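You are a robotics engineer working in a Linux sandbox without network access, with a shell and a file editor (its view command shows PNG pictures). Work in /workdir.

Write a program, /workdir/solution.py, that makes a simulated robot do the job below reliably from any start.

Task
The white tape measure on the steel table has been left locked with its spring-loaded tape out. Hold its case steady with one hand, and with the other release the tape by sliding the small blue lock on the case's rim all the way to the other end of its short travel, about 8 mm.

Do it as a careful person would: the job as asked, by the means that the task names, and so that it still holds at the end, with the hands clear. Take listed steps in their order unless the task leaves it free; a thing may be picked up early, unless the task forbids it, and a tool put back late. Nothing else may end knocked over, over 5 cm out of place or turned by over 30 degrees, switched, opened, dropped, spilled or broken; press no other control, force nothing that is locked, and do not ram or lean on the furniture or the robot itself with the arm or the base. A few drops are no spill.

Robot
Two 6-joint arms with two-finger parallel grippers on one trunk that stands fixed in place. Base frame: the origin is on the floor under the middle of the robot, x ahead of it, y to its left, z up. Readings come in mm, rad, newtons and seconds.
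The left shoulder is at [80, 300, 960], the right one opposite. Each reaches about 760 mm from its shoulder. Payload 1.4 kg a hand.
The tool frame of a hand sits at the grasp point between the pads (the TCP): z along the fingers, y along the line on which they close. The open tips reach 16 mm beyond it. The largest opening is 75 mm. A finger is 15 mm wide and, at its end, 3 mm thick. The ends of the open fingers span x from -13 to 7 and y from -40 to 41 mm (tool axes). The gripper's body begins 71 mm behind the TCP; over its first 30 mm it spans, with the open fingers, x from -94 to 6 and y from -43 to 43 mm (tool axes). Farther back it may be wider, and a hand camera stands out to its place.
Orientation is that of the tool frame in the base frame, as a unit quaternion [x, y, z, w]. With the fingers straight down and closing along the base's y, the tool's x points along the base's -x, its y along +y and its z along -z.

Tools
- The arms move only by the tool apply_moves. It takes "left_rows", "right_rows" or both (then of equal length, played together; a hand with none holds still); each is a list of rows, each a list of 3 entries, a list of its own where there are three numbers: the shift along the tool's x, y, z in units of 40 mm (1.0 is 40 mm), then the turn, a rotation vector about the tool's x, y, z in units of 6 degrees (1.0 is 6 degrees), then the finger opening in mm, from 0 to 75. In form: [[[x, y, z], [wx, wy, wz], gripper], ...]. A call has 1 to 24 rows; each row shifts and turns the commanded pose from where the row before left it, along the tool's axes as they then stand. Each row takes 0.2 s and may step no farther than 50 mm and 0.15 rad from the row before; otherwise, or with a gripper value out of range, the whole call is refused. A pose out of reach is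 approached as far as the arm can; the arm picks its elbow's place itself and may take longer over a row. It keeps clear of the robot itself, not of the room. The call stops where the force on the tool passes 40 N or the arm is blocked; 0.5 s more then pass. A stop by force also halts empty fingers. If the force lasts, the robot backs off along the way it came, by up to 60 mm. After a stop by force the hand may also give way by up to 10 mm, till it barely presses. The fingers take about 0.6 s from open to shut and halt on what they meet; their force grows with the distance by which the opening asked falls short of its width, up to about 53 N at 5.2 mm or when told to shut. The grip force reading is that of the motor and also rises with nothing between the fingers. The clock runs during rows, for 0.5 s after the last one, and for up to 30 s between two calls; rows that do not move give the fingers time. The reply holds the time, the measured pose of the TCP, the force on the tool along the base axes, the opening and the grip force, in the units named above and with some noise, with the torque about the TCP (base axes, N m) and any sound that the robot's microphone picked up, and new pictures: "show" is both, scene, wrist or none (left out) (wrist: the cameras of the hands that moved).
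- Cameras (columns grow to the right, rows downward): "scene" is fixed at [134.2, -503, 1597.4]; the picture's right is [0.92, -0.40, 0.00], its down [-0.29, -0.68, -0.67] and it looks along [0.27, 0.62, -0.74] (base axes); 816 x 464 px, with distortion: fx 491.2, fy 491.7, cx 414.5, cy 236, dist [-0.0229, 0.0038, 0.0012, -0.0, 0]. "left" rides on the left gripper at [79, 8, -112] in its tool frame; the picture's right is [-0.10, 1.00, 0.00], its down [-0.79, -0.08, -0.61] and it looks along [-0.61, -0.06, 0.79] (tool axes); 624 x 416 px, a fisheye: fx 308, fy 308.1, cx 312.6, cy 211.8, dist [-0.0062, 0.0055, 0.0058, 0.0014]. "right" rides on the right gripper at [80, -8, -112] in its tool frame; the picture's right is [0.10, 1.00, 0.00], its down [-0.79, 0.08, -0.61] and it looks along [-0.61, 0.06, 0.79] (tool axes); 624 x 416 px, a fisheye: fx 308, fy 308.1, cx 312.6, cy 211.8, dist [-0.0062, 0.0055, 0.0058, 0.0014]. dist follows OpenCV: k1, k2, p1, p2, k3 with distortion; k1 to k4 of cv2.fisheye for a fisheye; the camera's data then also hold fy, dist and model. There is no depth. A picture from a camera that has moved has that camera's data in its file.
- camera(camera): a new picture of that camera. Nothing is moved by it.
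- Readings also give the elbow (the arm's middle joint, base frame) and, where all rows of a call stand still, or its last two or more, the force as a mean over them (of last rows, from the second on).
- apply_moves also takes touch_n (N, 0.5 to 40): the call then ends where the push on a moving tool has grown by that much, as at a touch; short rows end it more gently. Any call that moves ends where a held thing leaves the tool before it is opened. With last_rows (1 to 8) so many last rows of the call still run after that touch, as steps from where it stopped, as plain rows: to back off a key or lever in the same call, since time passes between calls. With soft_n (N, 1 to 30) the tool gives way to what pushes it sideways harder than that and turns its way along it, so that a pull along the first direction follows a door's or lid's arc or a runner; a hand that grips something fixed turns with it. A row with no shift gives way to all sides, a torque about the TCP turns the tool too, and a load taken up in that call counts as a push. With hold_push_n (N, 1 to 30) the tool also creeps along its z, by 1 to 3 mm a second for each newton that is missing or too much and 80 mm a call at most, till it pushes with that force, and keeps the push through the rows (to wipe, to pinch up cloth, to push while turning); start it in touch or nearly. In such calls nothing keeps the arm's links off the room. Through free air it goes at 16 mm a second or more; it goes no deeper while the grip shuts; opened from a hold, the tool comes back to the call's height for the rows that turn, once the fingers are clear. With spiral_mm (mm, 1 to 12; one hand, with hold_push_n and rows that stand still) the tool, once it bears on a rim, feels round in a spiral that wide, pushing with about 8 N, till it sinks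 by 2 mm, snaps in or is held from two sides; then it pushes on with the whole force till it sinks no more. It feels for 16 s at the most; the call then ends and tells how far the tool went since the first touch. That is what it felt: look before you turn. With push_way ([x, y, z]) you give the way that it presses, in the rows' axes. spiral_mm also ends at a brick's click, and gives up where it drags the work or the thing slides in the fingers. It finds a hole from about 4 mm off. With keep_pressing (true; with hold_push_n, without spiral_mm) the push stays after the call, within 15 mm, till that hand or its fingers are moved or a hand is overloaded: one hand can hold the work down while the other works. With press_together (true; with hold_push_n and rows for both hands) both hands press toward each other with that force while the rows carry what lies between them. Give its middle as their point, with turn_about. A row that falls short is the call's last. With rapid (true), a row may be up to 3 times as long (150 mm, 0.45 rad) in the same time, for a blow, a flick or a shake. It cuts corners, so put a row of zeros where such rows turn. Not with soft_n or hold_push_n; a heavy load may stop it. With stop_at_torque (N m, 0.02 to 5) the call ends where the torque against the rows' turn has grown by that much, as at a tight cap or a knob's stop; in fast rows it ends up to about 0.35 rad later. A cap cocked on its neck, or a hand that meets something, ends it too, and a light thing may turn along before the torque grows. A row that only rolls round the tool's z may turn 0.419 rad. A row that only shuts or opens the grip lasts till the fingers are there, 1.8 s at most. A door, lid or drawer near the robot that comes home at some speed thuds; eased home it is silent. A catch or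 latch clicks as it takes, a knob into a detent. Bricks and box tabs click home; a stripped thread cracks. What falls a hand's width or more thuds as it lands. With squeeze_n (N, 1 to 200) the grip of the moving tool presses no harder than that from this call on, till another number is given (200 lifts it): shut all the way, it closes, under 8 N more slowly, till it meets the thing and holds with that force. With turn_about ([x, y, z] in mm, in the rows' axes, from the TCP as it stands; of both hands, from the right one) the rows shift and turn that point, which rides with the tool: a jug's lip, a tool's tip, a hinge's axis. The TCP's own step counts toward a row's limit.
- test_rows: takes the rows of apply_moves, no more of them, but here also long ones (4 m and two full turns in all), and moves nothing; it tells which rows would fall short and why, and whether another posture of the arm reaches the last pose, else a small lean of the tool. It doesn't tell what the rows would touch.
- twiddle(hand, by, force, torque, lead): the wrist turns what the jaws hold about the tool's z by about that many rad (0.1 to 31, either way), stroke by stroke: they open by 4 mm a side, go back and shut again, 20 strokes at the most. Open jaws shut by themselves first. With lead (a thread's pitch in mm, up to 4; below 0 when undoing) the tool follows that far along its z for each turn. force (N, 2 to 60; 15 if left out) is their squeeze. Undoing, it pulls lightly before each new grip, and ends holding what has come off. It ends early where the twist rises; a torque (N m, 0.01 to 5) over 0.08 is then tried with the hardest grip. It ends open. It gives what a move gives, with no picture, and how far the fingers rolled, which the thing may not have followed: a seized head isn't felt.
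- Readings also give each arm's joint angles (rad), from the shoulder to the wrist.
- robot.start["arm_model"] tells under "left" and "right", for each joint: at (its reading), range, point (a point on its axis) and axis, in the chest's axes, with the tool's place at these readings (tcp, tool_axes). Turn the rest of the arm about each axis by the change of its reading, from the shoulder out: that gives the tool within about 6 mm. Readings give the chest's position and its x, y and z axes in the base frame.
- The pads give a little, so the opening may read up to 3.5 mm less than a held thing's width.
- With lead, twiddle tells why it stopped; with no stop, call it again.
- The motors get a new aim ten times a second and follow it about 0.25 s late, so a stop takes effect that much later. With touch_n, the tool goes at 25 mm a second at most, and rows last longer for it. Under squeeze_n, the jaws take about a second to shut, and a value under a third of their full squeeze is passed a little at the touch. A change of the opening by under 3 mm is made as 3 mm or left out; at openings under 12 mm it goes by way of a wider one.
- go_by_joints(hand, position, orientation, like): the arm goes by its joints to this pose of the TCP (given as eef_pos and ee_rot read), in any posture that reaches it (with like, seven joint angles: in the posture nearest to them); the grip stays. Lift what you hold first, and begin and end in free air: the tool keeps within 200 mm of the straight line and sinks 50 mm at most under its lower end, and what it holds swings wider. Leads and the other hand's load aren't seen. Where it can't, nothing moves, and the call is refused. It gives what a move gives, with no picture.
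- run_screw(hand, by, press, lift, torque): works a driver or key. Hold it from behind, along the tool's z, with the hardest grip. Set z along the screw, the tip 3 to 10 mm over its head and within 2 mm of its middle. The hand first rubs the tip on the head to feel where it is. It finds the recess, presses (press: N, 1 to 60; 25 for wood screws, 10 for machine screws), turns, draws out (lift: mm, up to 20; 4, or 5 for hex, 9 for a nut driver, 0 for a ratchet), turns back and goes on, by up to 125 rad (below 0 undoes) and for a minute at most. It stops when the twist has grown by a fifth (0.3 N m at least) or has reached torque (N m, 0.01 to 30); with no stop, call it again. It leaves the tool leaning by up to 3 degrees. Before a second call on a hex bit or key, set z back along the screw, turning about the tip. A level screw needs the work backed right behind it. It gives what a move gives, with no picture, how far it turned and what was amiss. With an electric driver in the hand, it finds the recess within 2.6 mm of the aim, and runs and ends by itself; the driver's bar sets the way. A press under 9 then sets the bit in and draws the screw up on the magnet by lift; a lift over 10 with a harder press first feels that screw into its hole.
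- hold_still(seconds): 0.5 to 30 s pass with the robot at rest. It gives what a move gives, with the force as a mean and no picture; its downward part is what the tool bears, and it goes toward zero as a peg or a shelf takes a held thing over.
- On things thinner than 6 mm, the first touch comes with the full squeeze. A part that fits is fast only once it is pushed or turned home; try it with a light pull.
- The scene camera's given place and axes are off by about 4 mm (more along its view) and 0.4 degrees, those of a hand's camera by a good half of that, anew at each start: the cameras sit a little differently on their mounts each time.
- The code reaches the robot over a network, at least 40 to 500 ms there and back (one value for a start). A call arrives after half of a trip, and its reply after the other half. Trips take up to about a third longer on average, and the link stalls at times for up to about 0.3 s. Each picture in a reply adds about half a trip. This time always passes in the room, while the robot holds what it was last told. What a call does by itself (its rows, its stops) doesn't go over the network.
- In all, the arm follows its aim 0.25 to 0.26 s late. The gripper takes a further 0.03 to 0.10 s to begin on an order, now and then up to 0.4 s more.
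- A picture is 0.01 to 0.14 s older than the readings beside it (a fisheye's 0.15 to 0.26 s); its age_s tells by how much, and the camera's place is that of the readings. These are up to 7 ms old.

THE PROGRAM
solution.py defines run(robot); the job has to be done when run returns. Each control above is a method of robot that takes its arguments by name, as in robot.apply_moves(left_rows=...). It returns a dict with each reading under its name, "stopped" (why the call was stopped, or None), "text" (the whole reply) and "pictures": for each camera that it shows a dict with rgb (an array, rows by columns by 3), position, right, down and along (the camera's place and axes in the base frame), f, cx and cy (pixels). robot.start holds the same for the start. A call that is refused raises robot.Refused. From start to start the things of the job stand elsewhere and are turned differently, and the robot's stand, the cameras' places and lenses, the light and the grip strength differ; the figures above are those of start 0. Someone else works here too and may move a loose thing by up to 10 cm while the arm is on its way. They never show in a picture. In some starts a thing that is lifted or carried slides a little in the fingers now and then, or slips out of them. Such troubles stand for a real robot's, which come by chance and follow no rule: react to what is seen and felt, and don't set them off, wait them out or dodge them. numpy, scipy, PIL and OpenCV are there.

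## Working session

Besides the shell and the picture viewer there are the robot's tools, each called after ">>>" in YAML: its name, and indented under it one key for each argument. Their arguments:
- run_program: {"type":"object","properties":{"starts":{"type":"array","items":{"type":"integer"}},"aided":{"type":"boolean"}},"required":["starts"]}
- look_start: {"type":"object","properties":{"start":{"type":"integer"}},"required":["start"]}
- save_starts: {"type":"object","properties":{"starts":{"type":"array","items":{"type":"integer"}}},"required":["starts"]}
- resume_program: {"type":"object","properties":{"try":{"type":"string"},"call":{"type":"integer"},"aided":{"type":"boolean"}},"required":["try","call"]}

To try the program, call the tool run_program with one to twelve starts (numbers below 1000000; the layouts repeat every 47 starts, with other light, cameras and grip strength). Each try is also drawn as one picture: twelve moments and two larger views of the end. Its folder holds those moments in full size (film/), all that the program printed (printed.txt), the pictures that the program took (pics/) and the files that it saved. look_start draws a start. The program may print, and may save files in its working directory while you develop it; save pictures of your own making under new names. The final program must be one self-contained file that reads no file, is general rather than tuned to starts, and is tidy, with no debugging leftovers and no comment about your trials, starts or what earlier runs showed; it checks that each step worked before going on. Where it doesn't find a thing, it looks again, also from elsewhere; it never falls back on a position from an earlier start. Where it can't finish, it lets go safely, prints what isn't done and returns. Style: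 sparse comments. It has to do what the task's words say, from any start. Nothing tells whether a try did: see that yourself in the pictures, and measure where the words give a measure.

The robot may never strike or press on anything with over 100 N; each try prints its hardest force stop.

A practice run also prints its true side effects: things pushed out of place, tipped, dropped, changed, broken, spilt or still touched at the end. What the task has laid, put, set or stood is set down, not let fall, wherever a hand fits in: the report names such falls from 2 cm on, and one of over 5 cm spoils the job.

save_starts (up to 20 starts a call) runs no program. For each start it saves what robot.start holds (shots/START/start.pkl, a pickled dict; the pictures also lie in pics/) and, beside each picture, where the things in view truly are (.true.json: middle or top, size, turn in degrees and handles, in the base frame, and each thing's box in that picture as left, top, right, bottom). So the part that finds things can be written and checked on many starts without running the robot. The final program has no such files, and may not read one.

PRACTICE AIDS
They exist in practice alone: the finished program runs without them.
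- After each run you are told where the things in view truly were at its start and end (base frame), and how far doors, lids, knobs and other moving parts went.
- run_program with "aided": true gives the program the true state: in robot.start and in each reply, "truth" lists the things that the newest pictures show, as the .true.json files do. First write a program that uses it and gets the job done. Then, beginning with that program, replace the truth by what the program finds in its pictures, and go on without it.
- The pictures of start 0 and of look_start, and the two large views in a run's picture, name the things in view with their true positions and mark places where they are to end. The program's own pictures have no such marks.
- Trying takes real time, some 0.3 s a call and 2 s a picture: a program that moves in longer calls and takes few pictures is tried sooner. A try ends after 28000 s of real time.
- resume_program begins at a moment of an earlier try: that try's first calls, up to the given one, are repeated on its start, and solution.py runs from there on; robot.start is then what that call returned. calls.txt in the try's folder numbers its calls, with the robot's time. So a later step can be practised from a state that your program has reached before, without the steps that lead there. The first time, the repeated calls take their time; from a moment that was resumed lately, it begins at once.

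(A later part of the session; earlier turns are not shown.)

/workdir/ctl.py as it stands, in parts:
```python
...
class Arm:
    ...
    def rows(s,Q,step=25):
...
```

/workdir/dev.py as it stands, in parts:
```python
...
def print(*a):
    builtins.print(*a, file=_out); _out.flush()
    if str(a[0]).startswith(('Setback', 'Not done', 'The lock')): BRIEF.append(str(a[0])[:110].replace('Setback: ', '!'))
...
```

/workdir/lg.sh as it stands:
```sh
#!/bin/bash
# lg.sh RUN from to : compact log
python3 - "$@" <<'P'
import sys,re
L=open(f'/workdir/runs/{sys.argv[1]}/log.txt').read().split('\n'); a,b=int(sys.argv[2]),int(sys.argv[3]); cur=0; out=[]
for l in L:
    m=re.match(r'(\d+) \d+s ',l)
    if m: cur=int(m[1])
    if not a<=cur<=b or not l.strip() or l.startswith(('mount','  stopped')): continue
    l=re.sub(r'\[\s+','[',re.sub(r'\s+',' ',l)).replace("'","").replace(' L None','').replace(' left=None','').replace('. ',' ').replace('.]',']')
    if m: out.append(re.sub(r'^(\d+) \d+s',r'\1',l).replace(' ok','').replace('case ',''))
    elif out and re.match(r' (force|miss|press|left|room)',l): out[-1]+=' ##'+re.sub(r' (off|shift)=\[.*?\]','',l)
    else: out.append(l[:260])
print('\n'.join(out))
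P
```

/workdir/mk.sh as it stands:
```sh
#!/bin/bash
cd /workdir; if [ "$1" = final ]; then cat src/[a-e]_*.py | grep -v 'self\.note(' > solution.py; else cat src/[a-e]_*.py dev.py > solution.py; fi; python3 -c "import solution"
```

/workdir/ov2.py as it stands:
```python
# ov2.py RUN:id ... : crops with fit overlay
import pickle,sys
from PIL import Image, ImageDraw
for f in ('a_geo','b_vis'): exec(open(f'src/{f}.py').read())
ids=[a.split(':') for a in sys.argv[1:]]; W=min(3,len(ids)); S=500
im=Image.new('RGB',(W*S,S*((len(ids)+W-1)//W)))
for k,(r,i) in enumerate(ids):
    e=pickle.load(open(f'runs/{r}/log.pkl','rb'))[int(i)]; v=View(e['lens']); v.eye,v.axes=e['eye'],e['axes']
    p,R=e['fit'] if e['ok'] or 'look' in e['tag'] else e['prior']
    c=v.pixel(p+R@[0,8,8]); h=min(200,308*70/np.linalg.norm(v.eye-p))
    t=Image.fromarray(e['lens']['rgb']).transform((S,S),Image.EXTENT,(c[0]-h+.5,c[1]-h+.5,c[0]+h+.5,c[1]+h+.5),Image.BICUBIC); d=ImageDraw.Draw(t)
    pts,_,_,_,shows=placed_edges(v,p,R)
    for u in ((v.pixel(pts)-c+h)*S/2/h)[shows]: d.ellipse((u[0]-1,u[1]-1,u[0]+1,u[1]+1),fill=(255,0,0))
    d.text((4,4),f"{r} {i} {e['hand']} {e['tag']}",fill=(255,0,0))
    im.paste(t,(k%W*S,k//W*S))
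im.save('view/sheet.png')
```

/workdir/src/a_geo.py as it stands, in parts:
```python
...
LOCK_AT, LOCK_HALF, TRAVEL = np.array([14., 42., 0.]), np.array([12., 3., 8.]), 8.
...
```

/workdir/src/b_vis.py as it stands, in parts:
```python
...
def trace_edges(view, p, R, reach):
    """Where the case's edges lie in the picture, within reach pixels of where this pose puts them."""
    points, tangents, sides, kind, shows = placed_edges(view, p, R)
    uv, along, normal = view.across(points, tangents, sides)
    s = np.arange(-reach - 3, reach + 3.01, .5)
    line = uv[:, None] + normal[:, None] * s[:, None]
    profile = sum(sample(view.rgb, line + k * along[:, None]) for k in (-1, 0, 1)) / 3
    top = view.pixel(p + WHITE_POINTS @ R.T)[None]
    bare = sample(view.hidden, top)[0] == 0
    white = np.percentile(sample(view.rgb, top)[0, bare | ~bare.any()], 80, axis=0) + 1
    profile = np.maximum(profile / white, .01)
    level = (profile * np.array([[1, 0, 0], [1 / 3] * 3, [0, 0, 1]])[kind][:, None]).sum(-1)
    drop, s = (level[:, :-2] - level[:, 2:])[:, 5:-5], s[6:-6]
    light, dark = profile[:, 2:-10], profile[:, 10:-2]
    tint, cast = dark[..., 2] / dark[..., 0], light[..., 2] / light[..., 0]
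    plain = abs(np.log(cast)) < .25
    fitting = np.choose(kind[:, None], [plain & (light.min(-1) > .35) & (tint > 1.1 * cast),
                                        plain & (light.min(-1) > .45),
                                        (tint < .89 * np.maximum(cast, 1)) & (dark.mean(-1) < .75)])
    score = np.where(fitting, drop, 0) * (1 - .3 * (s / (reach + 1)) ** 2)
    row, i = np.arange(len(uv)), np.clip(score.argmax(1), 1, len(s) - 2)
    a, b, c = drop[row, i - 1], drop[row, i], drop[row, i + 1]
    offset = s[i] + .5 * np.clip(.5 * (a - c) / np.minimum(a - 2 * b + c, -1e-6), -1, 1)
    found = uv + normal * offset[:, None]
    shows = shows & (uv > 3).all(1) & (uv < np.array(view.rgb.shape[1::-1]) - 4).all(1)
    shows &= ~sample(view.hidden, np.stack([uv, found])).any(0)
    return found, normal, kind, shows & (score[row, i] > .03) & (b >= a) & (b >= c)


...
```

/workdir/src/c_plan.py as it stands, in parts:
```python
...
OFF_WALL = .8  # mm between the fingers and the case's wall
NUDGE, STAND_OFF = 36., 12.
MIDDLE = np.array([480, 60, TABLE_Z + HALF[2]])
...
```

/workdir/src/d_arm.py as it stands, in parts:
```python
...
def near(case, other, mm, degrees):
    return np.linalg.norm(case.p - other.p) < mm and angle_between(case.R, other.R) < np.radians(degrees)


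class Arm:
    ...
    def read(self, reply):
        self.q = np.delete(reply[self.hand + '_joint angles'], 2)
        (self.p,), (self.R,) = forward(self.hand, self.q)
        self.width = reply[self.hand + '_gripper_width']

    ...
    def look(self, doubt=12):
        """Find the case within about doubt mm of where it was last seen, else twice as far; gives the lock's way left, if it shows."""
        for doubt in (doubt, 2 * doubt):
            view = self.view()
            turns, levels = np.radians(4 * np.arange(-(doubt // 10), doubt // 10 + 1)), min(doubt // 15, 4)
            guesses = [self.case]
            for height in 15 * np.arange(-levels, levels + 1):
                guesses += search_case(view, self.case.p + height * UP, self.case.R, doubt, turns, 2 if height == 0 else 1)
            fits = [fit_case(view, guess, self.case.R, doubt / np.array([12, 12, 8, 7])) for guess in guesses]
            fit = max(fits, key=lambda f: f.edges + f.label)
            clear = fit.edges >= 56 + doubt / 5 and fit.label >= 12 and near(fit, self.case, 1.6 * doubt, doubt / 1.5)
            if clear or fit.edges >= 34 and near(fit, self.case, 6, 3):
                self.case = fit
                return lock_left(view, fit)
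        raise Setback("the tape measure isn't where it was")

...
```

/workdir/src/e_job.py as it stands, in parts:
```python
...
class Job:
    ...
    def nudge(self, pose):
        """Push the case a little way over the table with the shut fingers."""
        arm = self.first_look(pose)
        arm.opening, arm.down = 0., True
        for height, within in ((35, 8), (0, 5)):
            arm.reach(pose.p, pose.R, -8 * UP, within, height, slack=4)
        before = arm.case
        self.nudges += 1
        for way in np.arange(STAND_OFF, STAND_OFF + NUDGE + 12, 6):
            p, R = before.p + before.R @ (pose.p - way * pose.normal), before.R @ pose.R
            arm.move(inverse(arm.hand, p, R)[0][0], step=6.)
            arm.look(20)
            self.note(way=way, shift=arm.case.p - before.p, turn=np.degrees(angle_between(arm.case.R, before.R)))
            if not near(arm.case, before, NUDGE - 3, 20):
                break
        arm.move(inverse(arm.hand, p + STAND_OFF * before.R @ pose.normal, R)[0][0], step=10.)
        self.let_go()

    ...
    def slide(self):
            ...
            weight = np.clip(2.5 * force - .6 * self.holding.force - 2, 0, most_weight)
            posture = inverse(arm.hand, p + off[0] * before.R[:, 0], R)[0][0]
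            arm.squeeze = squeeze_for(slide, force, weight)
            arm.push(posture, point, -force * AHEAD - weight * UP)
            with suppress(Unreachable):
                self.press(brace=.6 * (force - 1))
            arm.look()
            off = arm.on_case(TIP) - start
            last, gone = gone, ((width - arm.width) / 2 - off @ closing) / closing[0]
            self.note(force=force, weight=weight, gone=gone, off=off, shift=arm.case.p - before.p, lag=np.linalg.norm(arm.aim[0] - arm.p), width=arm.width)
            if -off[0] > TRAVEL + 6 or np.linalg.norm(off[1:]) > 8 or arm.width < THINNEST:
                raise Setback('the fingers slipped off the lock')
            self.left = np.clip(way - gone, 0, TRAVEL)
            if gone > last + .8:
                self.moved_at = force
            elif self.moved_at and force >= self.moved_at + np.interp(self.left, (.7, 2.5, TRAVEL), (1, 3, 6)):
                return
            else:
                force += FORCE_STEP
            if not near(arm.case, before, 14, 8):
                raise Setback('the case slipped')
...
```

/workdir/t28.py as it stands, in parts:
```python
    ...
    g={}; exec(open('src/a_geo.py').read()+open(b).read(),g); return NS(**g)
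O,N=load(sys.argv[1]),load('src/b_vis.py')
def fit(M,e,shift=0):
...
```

>>> run_program:
  starts: [70,73,78,79,80,81,83,84,85,86,87,89]
  aided: true

```text
start 70: the program ran to its end; ended at 143 s after 142 calls; force stops 0; side effects: none; picture: runs/027_start70/film.png
truly, at the start (base frame, mm): second tape measure middle [601.0, 121.0, 885.0], turned 40.0 degrees; second fourth tape length middle [657.0, 126.0, 885.0], slid to 35.5 (shut 0.0, open 220.0); second tape hook middle [709.0, 167.0, 885.0], slid to 90.5 (shut 0.0, open 275.0)
truly, at the end (base frame, mm): second tape measure middle [601.0, 121.0, 885.0], turned 40.0 degrees; second tape lock slider middle [579.0, 157.0, 885.0], slid to 0.0 (shut 0.0, open 8.0); second tape hook middle [640.0, 109.0, 885.0], slid to -0.0 (shut 0.0, open 275.0)
truly, parts that move: second fourth tape length slides from 0 (shut) to 220 (open) mm: 35.5 at the start, -0 to 35.5 on the way, -0 at the end; second tape hook slides from 0 (shut) to 275 (open) mm: 90.5 at the start, -0 to 90.5 on the way, -0 at the end; second tape lock slider slides from 0 (shut) to 8 (open) mm: 8 at the start, 0 to 8 on the way, 0 at the end
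N6 looks 18 miss [-1.0, -0.4, -1.6] w24/26: 6>1.2 !the tape measure isn't where it was. L=0.0 The lock is at the other end and the tape is released.

start 73: the program ran to its end; ended at 168 s after 162 calls; force stops 0; side effects: none; picture: runs/027_start73/film.png
truly, at the start (base frame, mm): second tape measure middle [620.0, 31.0, 885.0], turned 66.0 degrees; second tape lock slider middle [587.0, 61.0, 885.0], slid to 8.0 (shut 0.0, open 8.0); second tape hook middle [697.0, 120.0, 885.0], slid to 90.5 (shut 0.0, open 275.0); second fourth tape length middle [668.0, 60.0, 885.0], slid to 35.5 (shut 0.0, open 220.0)
truly, at the end (base frame, mm): second tape measure middle [614.0, 23.0, 885.0], turned 75.0 degrees; second tape lock slider middle [575.0, 40.0, 885.0], slid to 0.0 (shut 0.0, open 8.0); second tape hook middle [653.0, 35.0, 885.0], slid to -0.0 (shut 0.0, open 275.0)
truly, parts that move: second tape lock slider slides from 0 (shut) to 8 (open) mm: 8 at the start, -0 to 8 on the way, 0 at the end; second tape hook slides from 0 (shut) to 275 (open) mm: 90.5 at the start, -0 to 90.5 on the way, -0 at the end; second fourth tape length slides from 0 (shut) to 220 (open) mm: 35.5 at the start, -0 to 35.5 on the way, -0 at the end
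N8 looks 17 miss [-0.1, 0.9, -0.0] w25/26: 7>4.4 7>7.9 7>7.9 8>9.3 8>9.3 9>11.6 !the case slipped. L=0.0 The lock is at the other end and the tape is released.

start 78: the program ran to its end; ended at 164 s after 145 calls; force stops 0; side effects: none; picture: runs/027_start78/film.png
truly, at the start (base frame, mm): second tape measure middle [520.0, -26.0, 885.0], turned 173.0 degrees; second tape lock slider middle [501.0, -66.0, 885.0], slid to 8.0 (shut 0.0, open 8.0); second tape hook middle [412.0, 22.0, 885.0], slid to 90.5 (shut 0.0, open 275.0); second fourth tape length middle [478.0, 12.0, 885.0], slid to 35.5 (shut 0.0, open 220.0); second first tape length middle [513.0, 8.0, 885.0], slid to -0.0 (shut 0.0, open 55.0)
truly, at the end (base frame, mm): second tape measure middle [520.0, -26.0, 885.0], turned 173.0 degrees; second tape lock slider middle [509.0, -67.0, 885.0], slid to 0.0 (shut 0.0, open 8.0); second tape hook middle [502.0, 11.0, 885.0], slid to -0.0 (shut 0.0, open 275.0)
truly, parts that move: second tape lock slider slides from 0 (shut) to 8 (open) mm: 8 at the start, -0 to 8 on the way, 0 at the end; second tape hook slides from 0 (shut) to 275 (open) mm: 90.5 at the start, -0 to 90.5 on the way, -0 at the end; second fourth tape length slides from 0 (shut) to 220 (open) mm: 35.5 at the start, -0 to 35.5 on the way, -0 at the end; second first tape length slides from 0 (shut) to 55 (open) mm: -0 at the start, -0 to -0 on the way, -0 at the end
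N14 looks 16 miss [0.0, 0.4, -2.5] w24/24: 3>0.8 4>2.7 4>4.4 4>6.1 4>7.7 4>8.7 4>8.8 5>8.8 L=0.0 The lock is at the other end and the tape is released.

start 79: the program ran to its end; ended at 168 s after 158 calls; force stops 0; side effects: none; picture: runs/027_start79/film.png
truly, at the start (base frame, mm): second tape measure middle [485.0, 185.0, 885.0], turned 132.0 degrees; second tape lock slider middle [444.0, 168.0, 885.0], slid to 8.0 (shut 0.0, open 8.0); second tape hook middle [436.0, 292.0, 885.0], slid to 90.5 (shut 0.0, open 275.0); second fourth tape length middle [478.0, 241.0, 885.0], slid to 35.5 (shut 0.0, open 220.0)
truly, at the end (base frame, mm): second tape measure middle [485.0, 185.0, 885.0], turned 132.0 degrees; second tape lock slider middle [450.0, 161.0, 885.0], slid to 0.0 (shut 0.0, open 8.0)
truly, parts that move: second tape lock slider slides from 0 (shut) to 8 (open) mm: 8 at the start, -0 to 8 on the way, 0 at the end; second tape hook slides from 0 (shut) to 275 (open) mm: 90.5 at the start, -0 to 90.5 on the way, -0 at the end; second fourth tape length slides from 0 (shut) to 220 (open) mm: 35.5 at the start, -0 to 35.5 on the way, -0 at the end
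N21 looks 22 miss [-0.1, -0.9, -0.8] w24/26: 5>1.7 5>2.4 6>8.2 6>8.1 7>8.0 L=0.25 The lock is at the other end and the tape is released.

start 80: the program ran to its end; ended at 192 s after 197 calls; force stops 0; side effects: none; picture: runs/027_start80/film.png
truly, at the start (base frame, mm): second tape measure middle [638.0, 12.0, 885.0], turned 129.0 degrees; second tape lock slider middle [597.0, -4.0, 885.0], slid to 8.0 (shut 0.0, open 8.0); second tape hook middle [594.0, 121.0, 885.0], slid to 90.5 (shut 0.0, open 275.0); second fourth tape length middle [634.0, 69.0, 885.0], slid to 35.5 (shut 0.0, open 220.0)
truly, at the end (base frame, mm): second tape measure middle [638.0, 10.0, 885.0], turned 132.0 degrees; second tape lock slider middle [603.0, -14.0, 885.0], slid to 0.0 (shut 0.0, open 8.0)
truly, parts that move: second tape lock slider slides from 0 (shut) to 8 (open) mm: 8 at the start, -0 to 8 on the way, 0 at the end; second tape hook slides from 0 (shut) to 275 (open) mm: 90.5 at the start, -0 to 90.5 on the way, -0 at the end; second fourth tape length slides from 0 (shut) to 220 (open) mm: 35.5 at the start, -0 to 35.5 on the way, -0 at the end; second first tape length slides from 0 (shut) to 55 (open) mm: -0 at the start, -0 to -0 on the way, -0 at the end; second third tape length slides from 0 (shut) to 165 (open) mm: -0 at the start, -0 to -0 on the way, -0 at the end
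N9 looks 16 miss [-0.1, -0.7, -1.0] w26/26: 9>1.0 10>1.1 11>2.3 11>3.3 11>4.1 11>5.4 11>7.0 11>7.8 11>7.7 12>8.1 L=0.25 The lock is at the other end and the tape is released.

start 81: the program ran to its end; ended at 156 s after 146 calls; force stops 0; side effects: none; picture: runs/027_start81/film.png
truly, at the start (base frame, mm): second tape measure middle [631.0, 31.0, 885.0], turned 24.0 degrees; second tape lock slider middle [626.0, 75.0, 885.0], slid to 8.0 (shut 0.0, open 8.0); second fourth tape length middle [687.0, 21.0, 885.0], slid to 35.5 (shut 0.0, open 220.0); second tape hook middle [748.0, 46.0, 885.0], slid to 90.5 (shut 0.0, open 275.0)
truly, at the end (base frame, mm): second tape measure middle [629.0, 32.0, 885.0], turned 28.0 degrees; second tape lock slider middle [615.0, 72.0, 885.0], slid to 0.0 (shut 0.0, open 8.0); second tape hook middle [665.0, 12.0, 885.0], slid to -0.0 (shut 0.0, open 275.0)
truly, parts that move: second tape lock slider slides from 0 (shut) to 8 (open) mm: 8 at the start, -0 to 8 on the way, 0 at the end; second fourth tape length slides from 0 (shut) to 220 (open) mm: 35.5 at the start, -0 to 35.5 on the way, -0 at the end; second tape hook slides from 0 (shut) to 275 (open) mm: 90.5 at the start, -0 to 90.5 on the way, -0 at the end
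N8 looks 20 miss [-0.7, 0.5, -0.0] w25/26: 3>0.9 4>5.2 4>7.9 4>8.1 5>8.1 L=-0.25 The lock is at the other end and the tape is released.

start 83: the program ran to its end; ended at 174 s after 147 calls; force stops 0; side effects: none; picture: runs/027_start83/film.png
truly, at the start (base frame, mm): second tape measure middle [631.0, 77.0, 885.0], turned 31.0 degrees; second tape lock slider middle [621.0, 120.0, 885.0], slid to 8.0 (shut 0.0, open 8.0); second fourth tape length middle [688.0, 73.0, 885.0], slid to 35.5 (shut 0.0, open 220.0); second tape hook middle [745.0, 105.0, 885.0], slid to 90.5 (shut 0.0, open 275.0)
truly, at the end (base frame, mm): second tape measure middle [631.0, 78.0, 885.0], turned 31.0 degrees; second tape lock slider middle [614.0, 116.0, 885.0], slid to 0.0 (shut 0.0, open 8.0); second tape hook middle [668.0, 60.0, 885.0], slid to -0.0 (shut 0.0, open 275.0)
truly, parts that move: second tape lock slider slides from 0 (shut) to 8 (open) mm: 8 at the start, -0 to 8 on the way, 0 at the end; second fourth tape length slides from 0 (shut) to 220 (open) mm: 35.5 at the start, -0 to 35.5 on the way, -0 at the end; second tape hook slides from 0 (shut) to 275 (open) mm: 90.5 at the start, -0 to 90.5 on the way, -0 at the end
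N7 looks 17 miss [0.3, -1.1, -1.3] w24/25: 3>2.0 3>2.3 4>4.7 4>7.5 4>8.6 4>8.6 5>8.5 L=0.25 The lock is at the other end and the tape is released.

start 84: the program ran to its end; ended at 174 s after 153 calls; force stops 0; side effects: none; picture: runs/027_start84/film.png
truly, at the start (base frame, mm): second tape measure middle [526.0, -42.0, 885.0], turned 64.0 degrees; second tape lock slider middle [494.0, -11.0, 885.0], slid to 8.0 (shut 0.0, open 8.0); second tape hook middle [606.0, 44.0, 885.0], slid to 90.5 (shut 0.0, open 275.0); second fourth tape length middle [575.0, -14.0, 885.0], slid to 35.5 (shut 0.0, open 220.0)
truly, at the end (base frame, mm): second tape measure middle [526.0, -42.0, 885.0], turned 64.0 degrees; second tape lock slider middle [491.0, -19.0, 885.0], slid to 0.0 (shut 0.0, open 8.0); second tape hook middle [567.0, -37.0, 885.0], slid to -0.0 (shut 0.0, open 275.0)
truly, parts that move: second tape lock slider slides from 0 (shut) to 8 (open) mm: 8 at the start, -0 to 8 on the way, 0 at the end; second tape hook slides from 0 (shut) to 275 (open) mm: 90.5 at the start, -0 to 90.5 on the way, -0 at the end; second fourth tape length slides from 0 (shut) to 220 (open) mm: 35.5 at the start, -0 to 35.5 on the way, -0 at the end
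N17 looks 17 miss [-0.5, -1.3, -0.7] w25/26: 8>6.8 8>8.2 8>8.2 9>8.0 L=0.0 The lock is at the other end and the tape is released.

start 85: the program ran to its end; ended at 167 s after 176 calls; force stops 0; side effects: none; picture: runs/027_start85/film.png
truly, at the start (base frame, mm): second tape measure middle [482.0, 12.0, 885.0], turned 89.0 degrees; second tape lock slider middle [440.0, 26.0, 885.0], slid to 8.0 (shut 0.0, open 8.0); second tape hook middle [517.0, 124.0, 885.0], slid to 90.5 (shut 0.0, open 275.0); second fourth tape length middle [515.0, 58.0, 885.0], slid to 35.5 (shut 0.0, open 220.0)
truly, at the end (base frame, mm): second tape measure middle [482.0, 12.0, 885.0], turned 90.0 degrees; second tape lock slider middle [440.0, 18.0, 885.0], slid to 0.0 (shut 0.0, open 8.0); second tape hook middle [516.0, 34.0, 885.0], slid to -0.0 (shut 0.0, open 275.0)
truly, parts that move: second tape lock slider slides from 0 (shut) to 8 (open) mm: 8 at the start, -0 to 8 on the way, 0 at the end; second tape hook slides from 0 (shut) to 275 (open) mm: 90.5 at the start, -0 to 90.5 on the way, -0 at the end; second fourth tape length slides from 0 (shut) to 220 (open) mm: 35.5 at the start, -0 to 35.5 on the way, -0 at the end
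N18 looks 18 miss [-1.0, -0.8, 1.7] w25/26: 9>1.2 9>2.3 9>4.1 9>6.7 9>6.5 10>6.5 11>6.5 L=0.0 The lock is at the other end and the tape is released.

start 86: the program ran to its end; ended at 167 s after 174 calls; force stops 0; side effects: none; picture: runs/027_start86/film.png
truly, at the start (base frame, mm): second tape measure middle [522.0, 185.0, 885.0], turned 36.0 degrees; second tape lock slider middle [509.0, 227.0, 885.0], slid to 8.0 (shut 0.0, open 8.0); second fourth tape length middle [579.0, 186.0, 885.0], slid to 35.5 (shut 0.0, open 220.0); second tape hook middle [634.0, 223.0, 885.0], slid to 90.5 (shut 0.0, open 275.0)
truly, at the end (base frame, mm): second tape measure middle [522.0, 185.0, 885.0], turned 36.0 degrees; second tape lock slider middle [502.0, 222.0, 885.0], slid to 0.0 (shut 0.0, open 8.0); second tape hook middle [560.0, 170.0, 885.0], slid to -0.0 (shut 0.0, open 275.0)
truly, parts that move: second tape lock slider slides from 0 (shut) to 8 (open) mm: 8 at the start, -0 to 8 on the way, 0 at the end; second fourth tape length slides from 0 (shut) to 220 (open) mm: 35.5 at the start, -0 to 35.5 on the way, -0 at the end; second tape hook slides from 0 (shut) to 275 (open) mm: 90.5 at the start, -0 to 90.5 on the way, -0 at the end
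N6 looks 19 miss [-0.1, -1.1, -4.4] w26/26: 8>2.2 8>4.9 8>7.6 8>9.0 8>9.3 9>9.2 L=-0.25 The lock is at the other end and the tape is released.

start 87: the program ran to its end; ended at 172 s after 163 calls; force stops 0; side effects: none; picture: runs/027_start87/film.png
truly, at the start (base frame, mm): second tape measure middle [492.0, 93.0, 885.0], turned -49.0 degrees; second tape lock slider middle [533.0, 110.0, 885.0], slid to 8.0 (shut 0.0, open 8.0); second first tape length middle [474.0, 63.0, 885.0], slid to -0.0 (shut 0.0, open 55.0); second fourth tape length middle [498.0, 37.0, 885.0], slid to 35.5 (shut 0.0, open 220.0); second tape hook middle [539.0, -15.0, 885.0], slid to 90.5 (shut 0.0, open 275.0)
truly, at the end (base frame, mm): second tape measure middle [492.0, 93.0, 885.0], turned -49.0 degrees; second tape lock slider middle [528.0, 116.0, 885.0], slid to 0.0 (shut 0.0, open 8.0); second tape hook middle [481.0, 54.0, 885.0], slid to -0.0 (shut 0.0, open 275.0)
truly, parts that move: second tape lock slider slides from 0 (shut) to 8 (open) mm: 8 at the start, -0 to 8 on the way, 0 at the end; second first tape length slides from 0 (shut) to 55 (open) mm: -0 at the start, -0 to -0 on the way, -0 at the end; second fourth tape length slides from 0 (shut) to 220 (open) mm: 35.5 at the start, -0 to 35.5 on the way, -0 at the end; second tape hook slides from 0 (shut) to 275 (open) mm: 90.5 at the start, -0 to 90.5 on the way, -0 at the end
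N12 looks 19 miss [0.4, 0.0, -2.1] w28/28: 5>1.0 5>1.2 6>2.0 7>6.3 7>7.1 8>7.1 9>7.1 L=0.25 The lock is at the other end and the tape is released.

start 89: the program ran to its end; ended at 277 s after 206 calls; force stops 0; side effects: none; picture: runs/027_start89/film.png
truly, at the start (base frame, mm): second tape measure middle [548.0, 169.0, 885.0], turned 136.0 degrees; second tape lock slider middle [509.0, 148.0, 885.0], slid to 8.0 (shut 0.0, open 8.0); second tape hook middle [491.0, 272.0, 885.0], slid to 90.5 (shut 0.0, open 275.0); second fourth tape length middle [537.0, 225.0, 885.0], slid to 35.5 (shut 0.0, open 220.0)
truly, at the end (base frame, mm): second tape measure middle [526.0, 143.0, 885.0], turned 146.0 degrees; second tape lock slider middle [498.0, 111.0, 885.0], slid to 0.0 (shut 0.0, open 8.0); second tape hook middle [527.0, 184.0, 885.0], slid to -0.0 (shut 0.0, open 275.0)
truly, parts that move: second tape lock slider slides from 0 (shut) to 8 (open) mm: 8 at the start, -0 to 8 on the way, 0 at the end; second tape hook slides from 0 (shut) to 275 (open) mm: 90.5 at the start, -0 to 90.5 on the way, -0 at the end; second fourth tape length slides from 0 (shut) to 220 (open) mm: 35.5 at the start, -0 to 35.5 on the way, -0 at the end
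NUDGE N18 looks 29 miss [-0.8, -1.1, 0.7] w23/24: 4>1.0 5>2.5 5>5.6 5>7.6 5>7.6 6>7.7 L=0.25 The lock is at the other end and the tape is released.
```

```bash
cd /workdir && ./lg.sh 027_start70 17 25; echo; ./lg.sh 027_start73 16 30; python3 ov2.py 027_start70:17 027_start70:22 027_start70:23
```

```text
17 l pinch 34 12 [608.8 123.3 876.1] 40.2 tilt [6.9 0.1] tip [12.9 44.2 -2.1] F [-3 3 -1] L 8.0 | [601.0, 121.0] 40.0 lock 8.0 ## miss=[-1 -0.4 -1.6] width=24.4 expected=25.8
18 l slide 37 13 [607.8 123.2 875.2] 40.0 tilt [7.2 0.2] tip [12.8 44.3 -2.2] F [-1 1 0] L 7.5 | [601.0, 121.0] 40.0 lock 8.0 ## force=2 weight=0.0 gone=0.1 lag=14.1 width=24.4
19 l slide 38 17 [606.4 122.7 875.3] 40.2 tilt [7.1 -0.1] tip [12.9 44.4 -2.2] F [3 -2 2] L 8.0 | [601.0, 121.0] 40.0 lock 7.9 ## force=3.0 weight=1.6 gone=-0.0 lag=24.3 width=24.4
20 l slide 38 17 [605.4 121.9 875.4] 40.5 tilt [7.2 -0.1] tip [13.2 44.7 -2 ] F [2 2 4] L 8.0 | [601.0, 121.0] 40.0 lock 7.9 ## force=4.0 weight=4.1 gone=-0.3 lag=39.8 width=24.4
21 l slide 38 14 [603.8 122.7 874.3] 40.5 tilt [7.7 -0 ] tip [13.1 45 -2 ] F [1 3 4] L 8.0 | [601.0, 121.0] 40.0 lock 7.8 ## force=5.0 weight=6.6 gone=-0.2 lag=54.8 width=24.4
22 l slide 37 12 [602.9 122.1 874 ] 40.2 tilt [8 -0.2] tip [11.7 45.7 -5 ] F [2 2 8] L 7.0 | [601.0, 121.0] 40.0 lock 6.7 ## force=6.0 weight=9.1 gone=0.7 lag=68.0 width=24.6
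23 l slide 38 13 [602.5 122.4 874.2] 39.8 tilt [7.9 -0.3] tip [11.1 45.7 -5.6] F [6 -0 10] L 6.0 | [601.0, 121.0] 40.0 lock 6.5 ## force=6.0 weight=9.1 gone=1.2 lag=68.5 width=24.6
24 l slide FAIL 28 8 [601.5 123.5 873.5] 39.8 tilt [8.1 -0.2] tip [4.1 46.2 -7.5] F [5 1 9] | [601.0, 121.0] 40.0 lock 0.2
Setback: the tape measure isnt where it was.
25 l see_lock 141 58 [598.6 136.2 869.4] 41.3 tilt [5.3 -1.2] tip [-14.5 56.2 86 ] F [-2 6 -2] L 0.0 | [601.0, 121.0] 40.0 lock 0.0
The lock is at the other end and the tape is released.

16 l pinch 68 27 [621.9 31.7 881 ] 65.3 tilt [1.4 -0.1] tip [13.5 45.7 -2 ] F [-1 4 0] L 8.5 | [620.0, 31.0] 66.0 lock 7.9 ## miss=[-0.1 0.9 -0 ] width=24.8 expected=26.3
17 l slide 68 27 [620.8 29.6 881 ] 65.2 tilt [1.4 -0.1] tip [13.7 45.6 -2 ] F [2 1 2] L 8.75 | [620.0, 31.0] 66.0 lock 7.9 ## force=2 weight=0.0 gone=-0.1 lag=13.8 width=24.8
18 l slide 68 25 [620.2 29.5 880.8] 65.6 tilt [1.5 -0.1] tip [13.8 45.5 -2 ] F [2 4 0] L 8.75 | [620.0, 31.0] 66.0 lock 7.8 ## force=3.0 weight=0.5 gone=-0.3 lag=20.8 width=24.8
19 l slide 68 25 [619.5 30.1 879.3] 65.8 tilt [1.6 -0 ] tip [13.8 45.2 -1.9] F [3 3 2] L 8.75 | [620.0, 31.0] 66.0 lock 7.8 ## force=4.0 weight=3.0 gone=-0.3 lag=35.3 width=24.8
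20 l slide 71 27 [619 29.4 879.6] 65.6 tilt [1.8 -0.2] tip [13.5 45.2 -2.1] F [3 2 4] L 8.75 | [620.0, 31.0] 66.0 lock 7.7 ## force=5.0 weight=5.5 gone=0.0 lag=53.8 width=24.8
21 l slide 64 26 [618.7 28.6 879.1] 65.6 tilt [1.8 -0.1] tip [13.5 45.3 -2 ] F [5 4 4] L 8.5 | [620.0, 31.0] 66.0 lock 7.5 ## force=6.0 weight=5.5 gone=0.1 lag=57.9 width=24.8
22 l slide 71 30 [618.2 27.7 878.8] 65.2 tilt [1.9 0.2] tip [9 45.6 -2 ] F [5 2 4] L 4.0 | [620.0, 31.0] 66.0 lock 3.2 ## force=7.0 weight=5.5 gone=4.4 lag=59.0 width=25.1
23 l slide 67 24 [618.4 28.5 878.9] 65.0 tilt [1.9 0.2] tip [5.5 45.3 -2 ] F [6 0 5] L 0.75 | [620.0, 31.0] 66.0 lock -0.0 ## force=7.0 weight=5.5 gone=7.9 lag=60.5 width=25.1
24 l slide 69 26 [618.1 27.5 878.9] 64.8 tilt [1.9 0.3] tip [5.4 45.3 -2 ] F [7 1 5] L 0.5 | [620.0, 31.0] 66.0 lock -0.0 ## force=7.0 weight=5.5 gone=7.9 lag=62.2 width=25.1
25 l slide 66 25 [616.2 23.6 879.9] 65.2 tilt [1.9 0.6] tip [4 45.8 -2.3] F [6 -2 6] L -0.75 | [618.0, 27.0] 69.0 lock -0.0 ## force=8.0 weight=5.5 gone=9.3 lag=63.3 width=25.1
26 l slide 65 25 [616.2 23.8 879.8] 65.3 tilt [2 0.7] tip [4 45.7 -2.3] F [6 -1 6] L -0.75 | [618.0, 27.0] 69.0 lock -0.0 ## force=8.0 weight=5.5 gone=9.3 lag=64.1 width=25.1
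27 l slide 59 23 [612.1 18.8 879 ] 66.2 tilt [2.5 1.3] tip [1.3 46.3 -3 ] F [5 3 4] L -3.5 | [614.0, 23.0] 75.0 lock -0.0 ## force=9.0 weight=5.5 gone=11.6 lag=60.7 width=25.4
Setback: the case slipped.
28 l see_lock 131 57 [615.6 25.6 877.7] 73.6 tilt [2.2 -1.1] tip [-4.5 84 74.3] F [3 5 -2] L 0.0 | [614.0, 23.0] 75.0 lock 0.0
The lock is at the other end and the tape is released.
```

View /workdir/view/sheet.png

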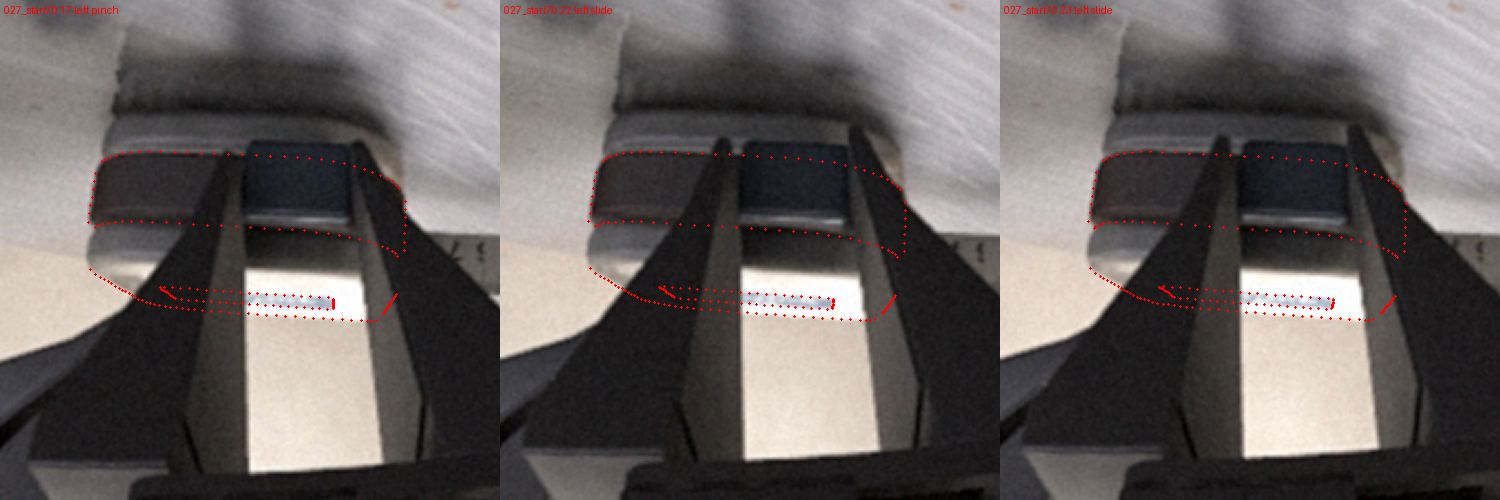

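```bash
cd /workdir && grep -E "cost=|after=|way=" runs/026_start67/log.txt | tr -s ' ' | tr '\n' ';'; echo; grep -E " nudge ok| slide ok" runs/026_start67/log.txt | sed 's/.*|//' | tr '\n' ';'; echo; grep -E "cost=|after=|way=" runs/027_start89/log.txt | tr -s ' '| tr '\n' ';'; echo; cp src/b_vis.py /tmp/b_old.py; python3 - <<'E'
def sub(f, a, b):
    s=open(f).read(); assert s.count(a)==1, (f,a); open(f,'w').write(s.replace(a,b))
sub('src/b_vis.py',"(tint < .89 * np.maximum(cast, 1))","(tint < (.89 if reach > 4 else 1.05) * np.maximum(cast, 1))")
E
OMP_NUM_THREADS=1 python3 t28.py /tmp/b_old.py 'runs/02[67]*'
```

```text
 cost=inf; after=21.6; way=12.0 shift=[-1.3 -0.9 0.6] turn=1.5; way=18.0 shift=[-3.4 -3.7 0.4] turn=2.6; way=24.0 shift=[-6.6 -8.4 0.4] turn=3.7; way=30.0 shift=[-10.4 -12.8 0.4] turn=5.1; way=36.0 shift=[-13.1 -16.6 0.8] turn=6.6; way=42.0 shift=[-16.2 -21.7 0.8] turn=8.3; way=48.0 shift=[-19.9 -26.1 1.1] turn=9.8; way=54.0 shift=[-22.7 -30.3 0.4] turn=11.3; cost=5.3; cost=4.7;
 [609.0, 156.0] 99.0 lock 8.0; [609.0, 156.0] 99.0 lock 8.0; [608.0, 155.0] 101.0 lock 8.0; [606.0, 153.0] 102.0 lock 8.0; [602.0, 148.0] 103.0 lock 8.0; [599.0, 144.0] 105.0 lock 8.0; [596.0, 140.0] 106.0 lock 8.0; [593.0, 136.0] 108.0 lock 8.0; [589.0, 131.0] 109.0 lock 8.0; [586.0, 127.0] 111.0 lock 8.0; [586.0, 127.0] 111.0 lock 7.5; [586.0, 127.0] 111.0 lock 7.4; [586.0, 127.0] 111.0 lock 7.3; [586.0, 127.0] 111.0 lock 6.7; [586.0, 127.0] 111.0 lock 5.0; [586.0, 127.0] 111.0 lock 4.4; [586.0, 127.0] 111.0 lock -0.0; [586.0, 127.0] 111.0 lock -0.0; [586.0, 127.0] 111.0 lock -0.0; [586.0, 127.0] 111.0 lock -0.0; [586.0, 126.0] 112.0 lock -0.0;
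 cost=inf; after=2.8; way=12.0 shift=[-0.9 -0.2 0.2] turn=0.2; way=18.0 shift=[-0.9 -0.2 0.7] turn=0.2; way=24.0 shift=[-4.6 -4.4 1. ] turn=2.1; way=30.0 shift=[-8.3 -8.2 0.9] turn=4.1; way=36.0 shift=[-11.8 -12.1 0.4] turn=5.7; way=42.0 shift=[-16.4 -17.9 0.1] turn=7.3; way=48.0 shift=[-19.2 -21.5 -0.3] turn=8.6; way=54.0 shift=[-22.8 -26.8 0. ] turn=9.6; cost=2.8; cost=1.9;
746 old pct [ 31.   41.1  58.   75.  112. ] new [ 40.   47.   61.   77.  115.5]
diff pct [[0.008218679382260046, 0.014614398195236314, 0.008803928072892944], [0.043469319686669186, 0.07480497116596091, 0.04352633595956999], [0.13276287502386971, 0.2534812650845356, 0.12883190762072189]]
false edges [ 0.  34.  47.6 63. ] label [ 0.   9.  21.3 28. ]
```

```bash
cd /workdir && ./lg.sh 027_start85 16 32 | cut -c1-190; ./lg.sh 026_start69 18 28 | cut -c1-190
```

```text
16 l pinch 72 34 [484.6 -0.2 897 ] 83.4 tilt [-4.8 -4 ] tip [12.5 44.8 -0.4] F [2 3 1] L 8.0 | [482.0, 12.0] 89.0 lock 8.0
17 l pinch 59 29 [485 -0.6 897.4] 83.3 tilt [-4.7 -4 ] tip [12.6 44.1 -0.3] F [1 1 1] L 7.0 | [482.0, 12.0] 89.0 lock 7.6 ## miss=[-1 -0.8 1.7] width=24.7 expected=26.3
18 l slide 59 29 [483.7 -3.3 897.6] 82.9 tilt [-4.9 -3.8] tip [12.7 44.2 -0.2] F [1 -0 -1] L 7.5 | [482.0, 12.0] 89.0 lock 7.6 ## force=2 weight=0.0 gone=-0.1 lag=11.7 width=24.7
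19 l slide 60 29 [483.6 -3.6 897.6] 84.1 tilt [-4.8 -4 ] tip [13.4 44 -0.2] F [4 1 -1] L 7.75 | [482.0, 12.0] 90.0 lock 7.6 ## force=3.0 weight=0.0 gone=-0.8 lag=17.6 width=24.7
20 l slide 60 29 [484 -3.7 898 ] 85.1 tilt [-4.9 -4.1] tip [14.1 43.9 -0.2] F [4 1 -3] L 8.25 | [482.0, 12.0] 90.0 lock 7.5 ## force=4.0 weight=0.0 gone=-1.4 lag=23.2 width=24.7
21 l slide 59 27 [483.9 -3.6 897.8] 85.4 tilt [-4.9 -4.2] tip [14 43.6 -0.3] F [4 1 -1] L 8.25 | [482.0, 12.0] 90.0 lock 7.4 ## force=5.0 weight=0.0 gone=-1.5 lag=29.2 width=24.7
22 l slide 60 28 [483.6 -4.6 898.1] 85.7 tilt [-4.9 -4.3] tip [14.2 43.4 -0.4] F [2 -2 2] L 8.75 | [482.0, 12.0] 90.0 lock 7.3 ## force=6.0 weight=2.2 gone=-1.6 lag=26.8 width=24.7
23 l slide 60 28 [482.9 -4.6 896.6] 85.5 tilt [-4.8 -4.2] tip [13.7 43.3 -0.4] F [4 -1 6] L 8.25 | [482.0, 12.0] 90.0 lock 7.1 ## force=7.0 weight=4.7 gone=-1.1 lag=30.9 width=24.7
24 l slide 63 28 [482.1 -5.4 896.6] 85.1 tilt [-4.6 -4 ] tip [13 43.4 -0.5] F [5 -0 6] L 7.75 | [482.0, 12.0] 90.0 lock 6.6 ## force=8.0 weight=7.2 gone=-0.5 lag=40.5 width=24.8
25 l slide 71 30 [482.4 -6 896.9] 85.5 tilt [-4.8 -4.1] tip [11.2 43.5 -0.5] F [6 -2 6] L 5.75 | [482.0, 12.0] 90.0 lock 4.5 ## force=9.0 weight=7.4 gone=1.2 lag=43.5 width=25.0
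26 l slide 67 31 [481.8 -6.7 897.1] 84.3 tilt [-4.8 -3.6] tip [10.1 43.5 -0.5] F [8 0 5] L 4.75 | [482.0, 12.0] 90.0 lock 4.1 ## force=9.0 weight=7.4 gone=2.3 lag=43.5 width=25.0
27 l slide 71 31 [482.9 -6.2 897.8] 84.2 tilt [-4.9 -3.6] tip [8.3 43.7 -0.5] F [7 1 5] L 3.0 | [482.0, 12.0] 90.0 lock 2.3 ## force=9.0 weight=7.4 gone=4.1 lag=45.1 width=25.0
28 l slide 66 25 [482.4 -6.1 897.2] 84.2 tilt [-4.8 -3.6] tip [5.7 43.5 -0.6] F [9 -1 6] L 0.5 | [482.0, 12.0] 90.0 lock -0.0 ## force=9.0 weight=7.4 gone=6.7 lag=44.3 width=25.0
29 l slide 66 23 [482 -6.9 897 ] 84.2 tilt [-4.7 -3.4] tip [5.8 43.5 -0.6] F [8 0 4] L 0.75 | [482.0, 12.0] 90.0 lock -0.0 ## force=9.0 weight=7.4 gone=6.5 lag=45.4 width=25.0
30 l slide 62 22 [482.7 -7.4 898.3] 84.3 tilt [-4.9 -3.3] tip [5.9 43.5 -0.6] F [11 1 5] L 0.75 | [482.0, 12.0] 90.0 lock -0.0 ## force=10.0 weight=7.4 gone=6.5 lag=49.5 width=25.0
31 l slide 64 24 [482.6 -7.5 898.4] 84.3 tilt [-4.8 -3.2] tip [5.9 43.5 -0.7] F [11 -1 5] L 0.75 | [482.0, 12.0] 90.0 lock -0.0 ## force=11.0 weight=7.4 gone=6.5 lag=53.3 width=25.0
32 l see_lock 165 59 [484.7 -4.3 895.1] 82.0 tilt [-5.2 -2.3] tip [25.3 73.6 83.9] F [2 3 -2] L 0.0 | [482.0, 12.0] 90.0 lock 0.0
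The lock is at the other end and the tape is released.
18 r pinch 87 44 [500.1 84.7 888.3] -159.9 tilt [1.2 -1.3] tip [9.9 46.7 -4.8] F [4 1 1] | [499.0, 84.0] -159.0 lock 8.0
19 r pinch 91 43 [500.4 84.4 888.8] -159.8 tilt [1.2 -1.2] tip [10.6 46.2 -5.6] F [1 1 2] | [499.0, 84.0] -159.0 lock 6.7 ## miss=[-1.4 -0.1 0.6] width=27.2 expected=27.2
20 r slide 91 42 [501.3 84 889 ] -159.9 tilt [1.1 -1.2] tip [10.6 46.2 -5.7] F [-1 0 1] | [499.0, 84.0] -159.0 lock 6.6 ## force=2 weight=0.0 gone=0.0 lag=12.5 width=27.2
21 r slide 93 43 [502.2 83.3 889.1] -160.1 tilt [1 -1.2] tip [10.5 46.2 -5.7] F [8 2 -2] | [499.0, 84.0] -159.0 lock 6.5 ## force=3.0 weight=0.0 gone=-0.0 lag=19.0 width=27.5
22 r slide 93 44 [503 82.9 889 ] -160.1 tilt [0.9 -1.1] tip [10.4 46.2 -5.7] F [-0 -0 1] | [499.0, 84.0] -159.0 lock 6.4 ## force=4.0 weight=0.0 gone=0.1 lag=25.8 width=27.5
23 r slide 89 44 [503.9 82.3 889 ] -160.3 tilt [0.8 -1.2] tip [9.3 46.2 -5.7] F [3 -1 0] | [499.0, 84.0] -159.0 lock 5.3 ## force=5.0 weight=0.0 gone=1.2 lag=32.0 width=27.5
24 r slide 86 40 [503.7 82.2 888.5] -160.3 tilt [0.9 -1.1] tip [9.1 46.2 -5.7] F [8 1 -2] | [499.0, 84.0] -159.0 lock 5.2 ## force=5.0 weight=0.0 gone=1.3 lag=33.3 width=27.5
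25 r slide 84 42 [503.9 82.3 889.4] -160.3 tilt [0.8 -1.2] tip [6.8 46.2 -5.7] F [6 1 -0] | [499.0, 84.0] -159.0 lock 2.9 ## force=6.0 weight=1.6 gone=3.6 lag=30.1 width=27.5
26 r slide 82 44 [503.6 82.7 889.1] -160.1 tilt [0.8 -1.1] tip [4 46.1 -5.9] F [11 1 -1] | [499.0, 84.0] -159.0 lock -0.0 ## force=6.0 weight=1.6 gone=6.4 lag=29.8 width=27.5
27 r slide 80 42 [503.7 82.4 888.8] -160.1 tilt [0.9 -1.1] tip [4 46.2 -6 ] F [12 2 1] | [499.0, 84.0] -159.0 lock -0.0 ## force=6.0 weight=1.6 gone=6.4 lag=32.2 width=27.5
28 r slide 79 43 [504 82.3 888.1] -160.3 tilt [0.9 -1.4] tip [3.8 46.3 -6 ] F [12 2 2] | [499.0, 84.0] -159.0 lock -0.0 ## force=7.0 weight=4.1 gone=6.6 lag=30.6 width=27.5
```

```bash
cd /workdir && cat > t29.py <<'E'
import re,glob,sys,numpy as np
for f in sorted(glob.glob(f'runs/{sys.argv[1]}/log.txt')):
    L=open(f).read().split('\n'); rows=[]
    for a,b in zip(L,L[1:]):
        m=re.search(r' slide ok .* L (\S+) \|.*lock (\S+)',a); g=re.search(r'gone=(\S+)',b)
        if m and g: rows.append((np.nan if m[1]=='None' else float(m[1]),8-float(g[1]),float(m[2])))
    if rows:
        r=np.array(rows); e=r[:,:2]-r[:,2:]
        print(f.split('/')[1][4:],'L err',*(np.round([np.nanmin(e[:,0]),np.nanmax(e[:,0])],1) if np.isfinite(e[:,0]).any() else []),'n',np.isfinite(e[:,0]).sum(),'/',len(r),'| gone err',*np.round([e[:,1].min(),e[:,1].max()],1))
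E
python3 t29.py '027*'
```

```text
start70 L err -0.5 0.3 n 6 / 6 | gone err -0.1 0.6
start73 L err -3.5 1.0 n 11 / 11 | gone err -3.6 0.5
start78 L err -1.0 -0.2 n 9 / 9 | gone err -0.8 -0.1
start79 L err -1.4 -0.7 n 8 / 8 | gone err -0.3 0.1
start80 L err n 0 / 17 | gone err -0.1 0.3
start81 L err -0.7 -0.2 n 6 / 6 | gone err -0.1 0.5
start83 L err -0.8 0.2 n 8 / 8 | gone err -0.6 0.0
start84 L err -0.1 0.8 n 10 / 10 | gone err -0.2 0.6
start85 L err -0.1 1.5 n 14 / 14 | gone err 0.5 2.3
start86 L err 0.0 2.0 n 13 / 13 | gone err -1.3 1.0
start87 L err 0.0 1.4 n 9 / 10 | gone err 0.4 0.9
start89 L err -1.0 -0.4 n 8 / 8 | gone err 0.3 0.6
```

```bash
cd /workdir && python3 - <<'E'
def sub(f, a, b):
    s=open(f).read(); assert s.count(a)==1, (f,a); open(f,'w').write(s.replace(a,b))
J='src/e_job.py'
sub('src/d_arm.py',"fit.edges >= 56 + doubt / 5 and","fit.edges >= 62 + doubt / 8 and")
sub('src/c_plan.py',"NUDGE, STAND_OFF = 36., 12.","NUDGE, STAND_OFF = 34., 12.")
sub(J,"last, gone = gone, ((width - arm.width) / 2 - off @ closing) / closing[0]","last, gone = gone, min(((width - arm.width) / 2 - off @ closing) / closing[0], way)")
sub(J,"self.left = np.clip(way - gone, 0, TRAVEL)","self.left = min(way - gone, TRAVEL)")
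sub(J,"""        before = arm.case
        self.nudges += 1
        for way in np.arange(STAND_OFF, STAND_OFF + NUDGE + 12, 6):
""","""        before, way, shift = arm.case, 6., 0.
        self.nudges += 1
        while way < STAND_OFF + NUDGE + 10 and near(arm.case, before, NUDGE - 2, 16):
            way += np.clip(NUDGE - 2 - np.linalg.norm(arm.case.p - before.p), 3, 6)
""".replace("before, way, shift = arm.case, 6., 0.","before, way = arm.case, 6."))
sub(J,"""            if not near(arm.case, before, NUDGE - 3, 20):
                break
""","")
E
./mk.sh
```

```text
(no output)
```

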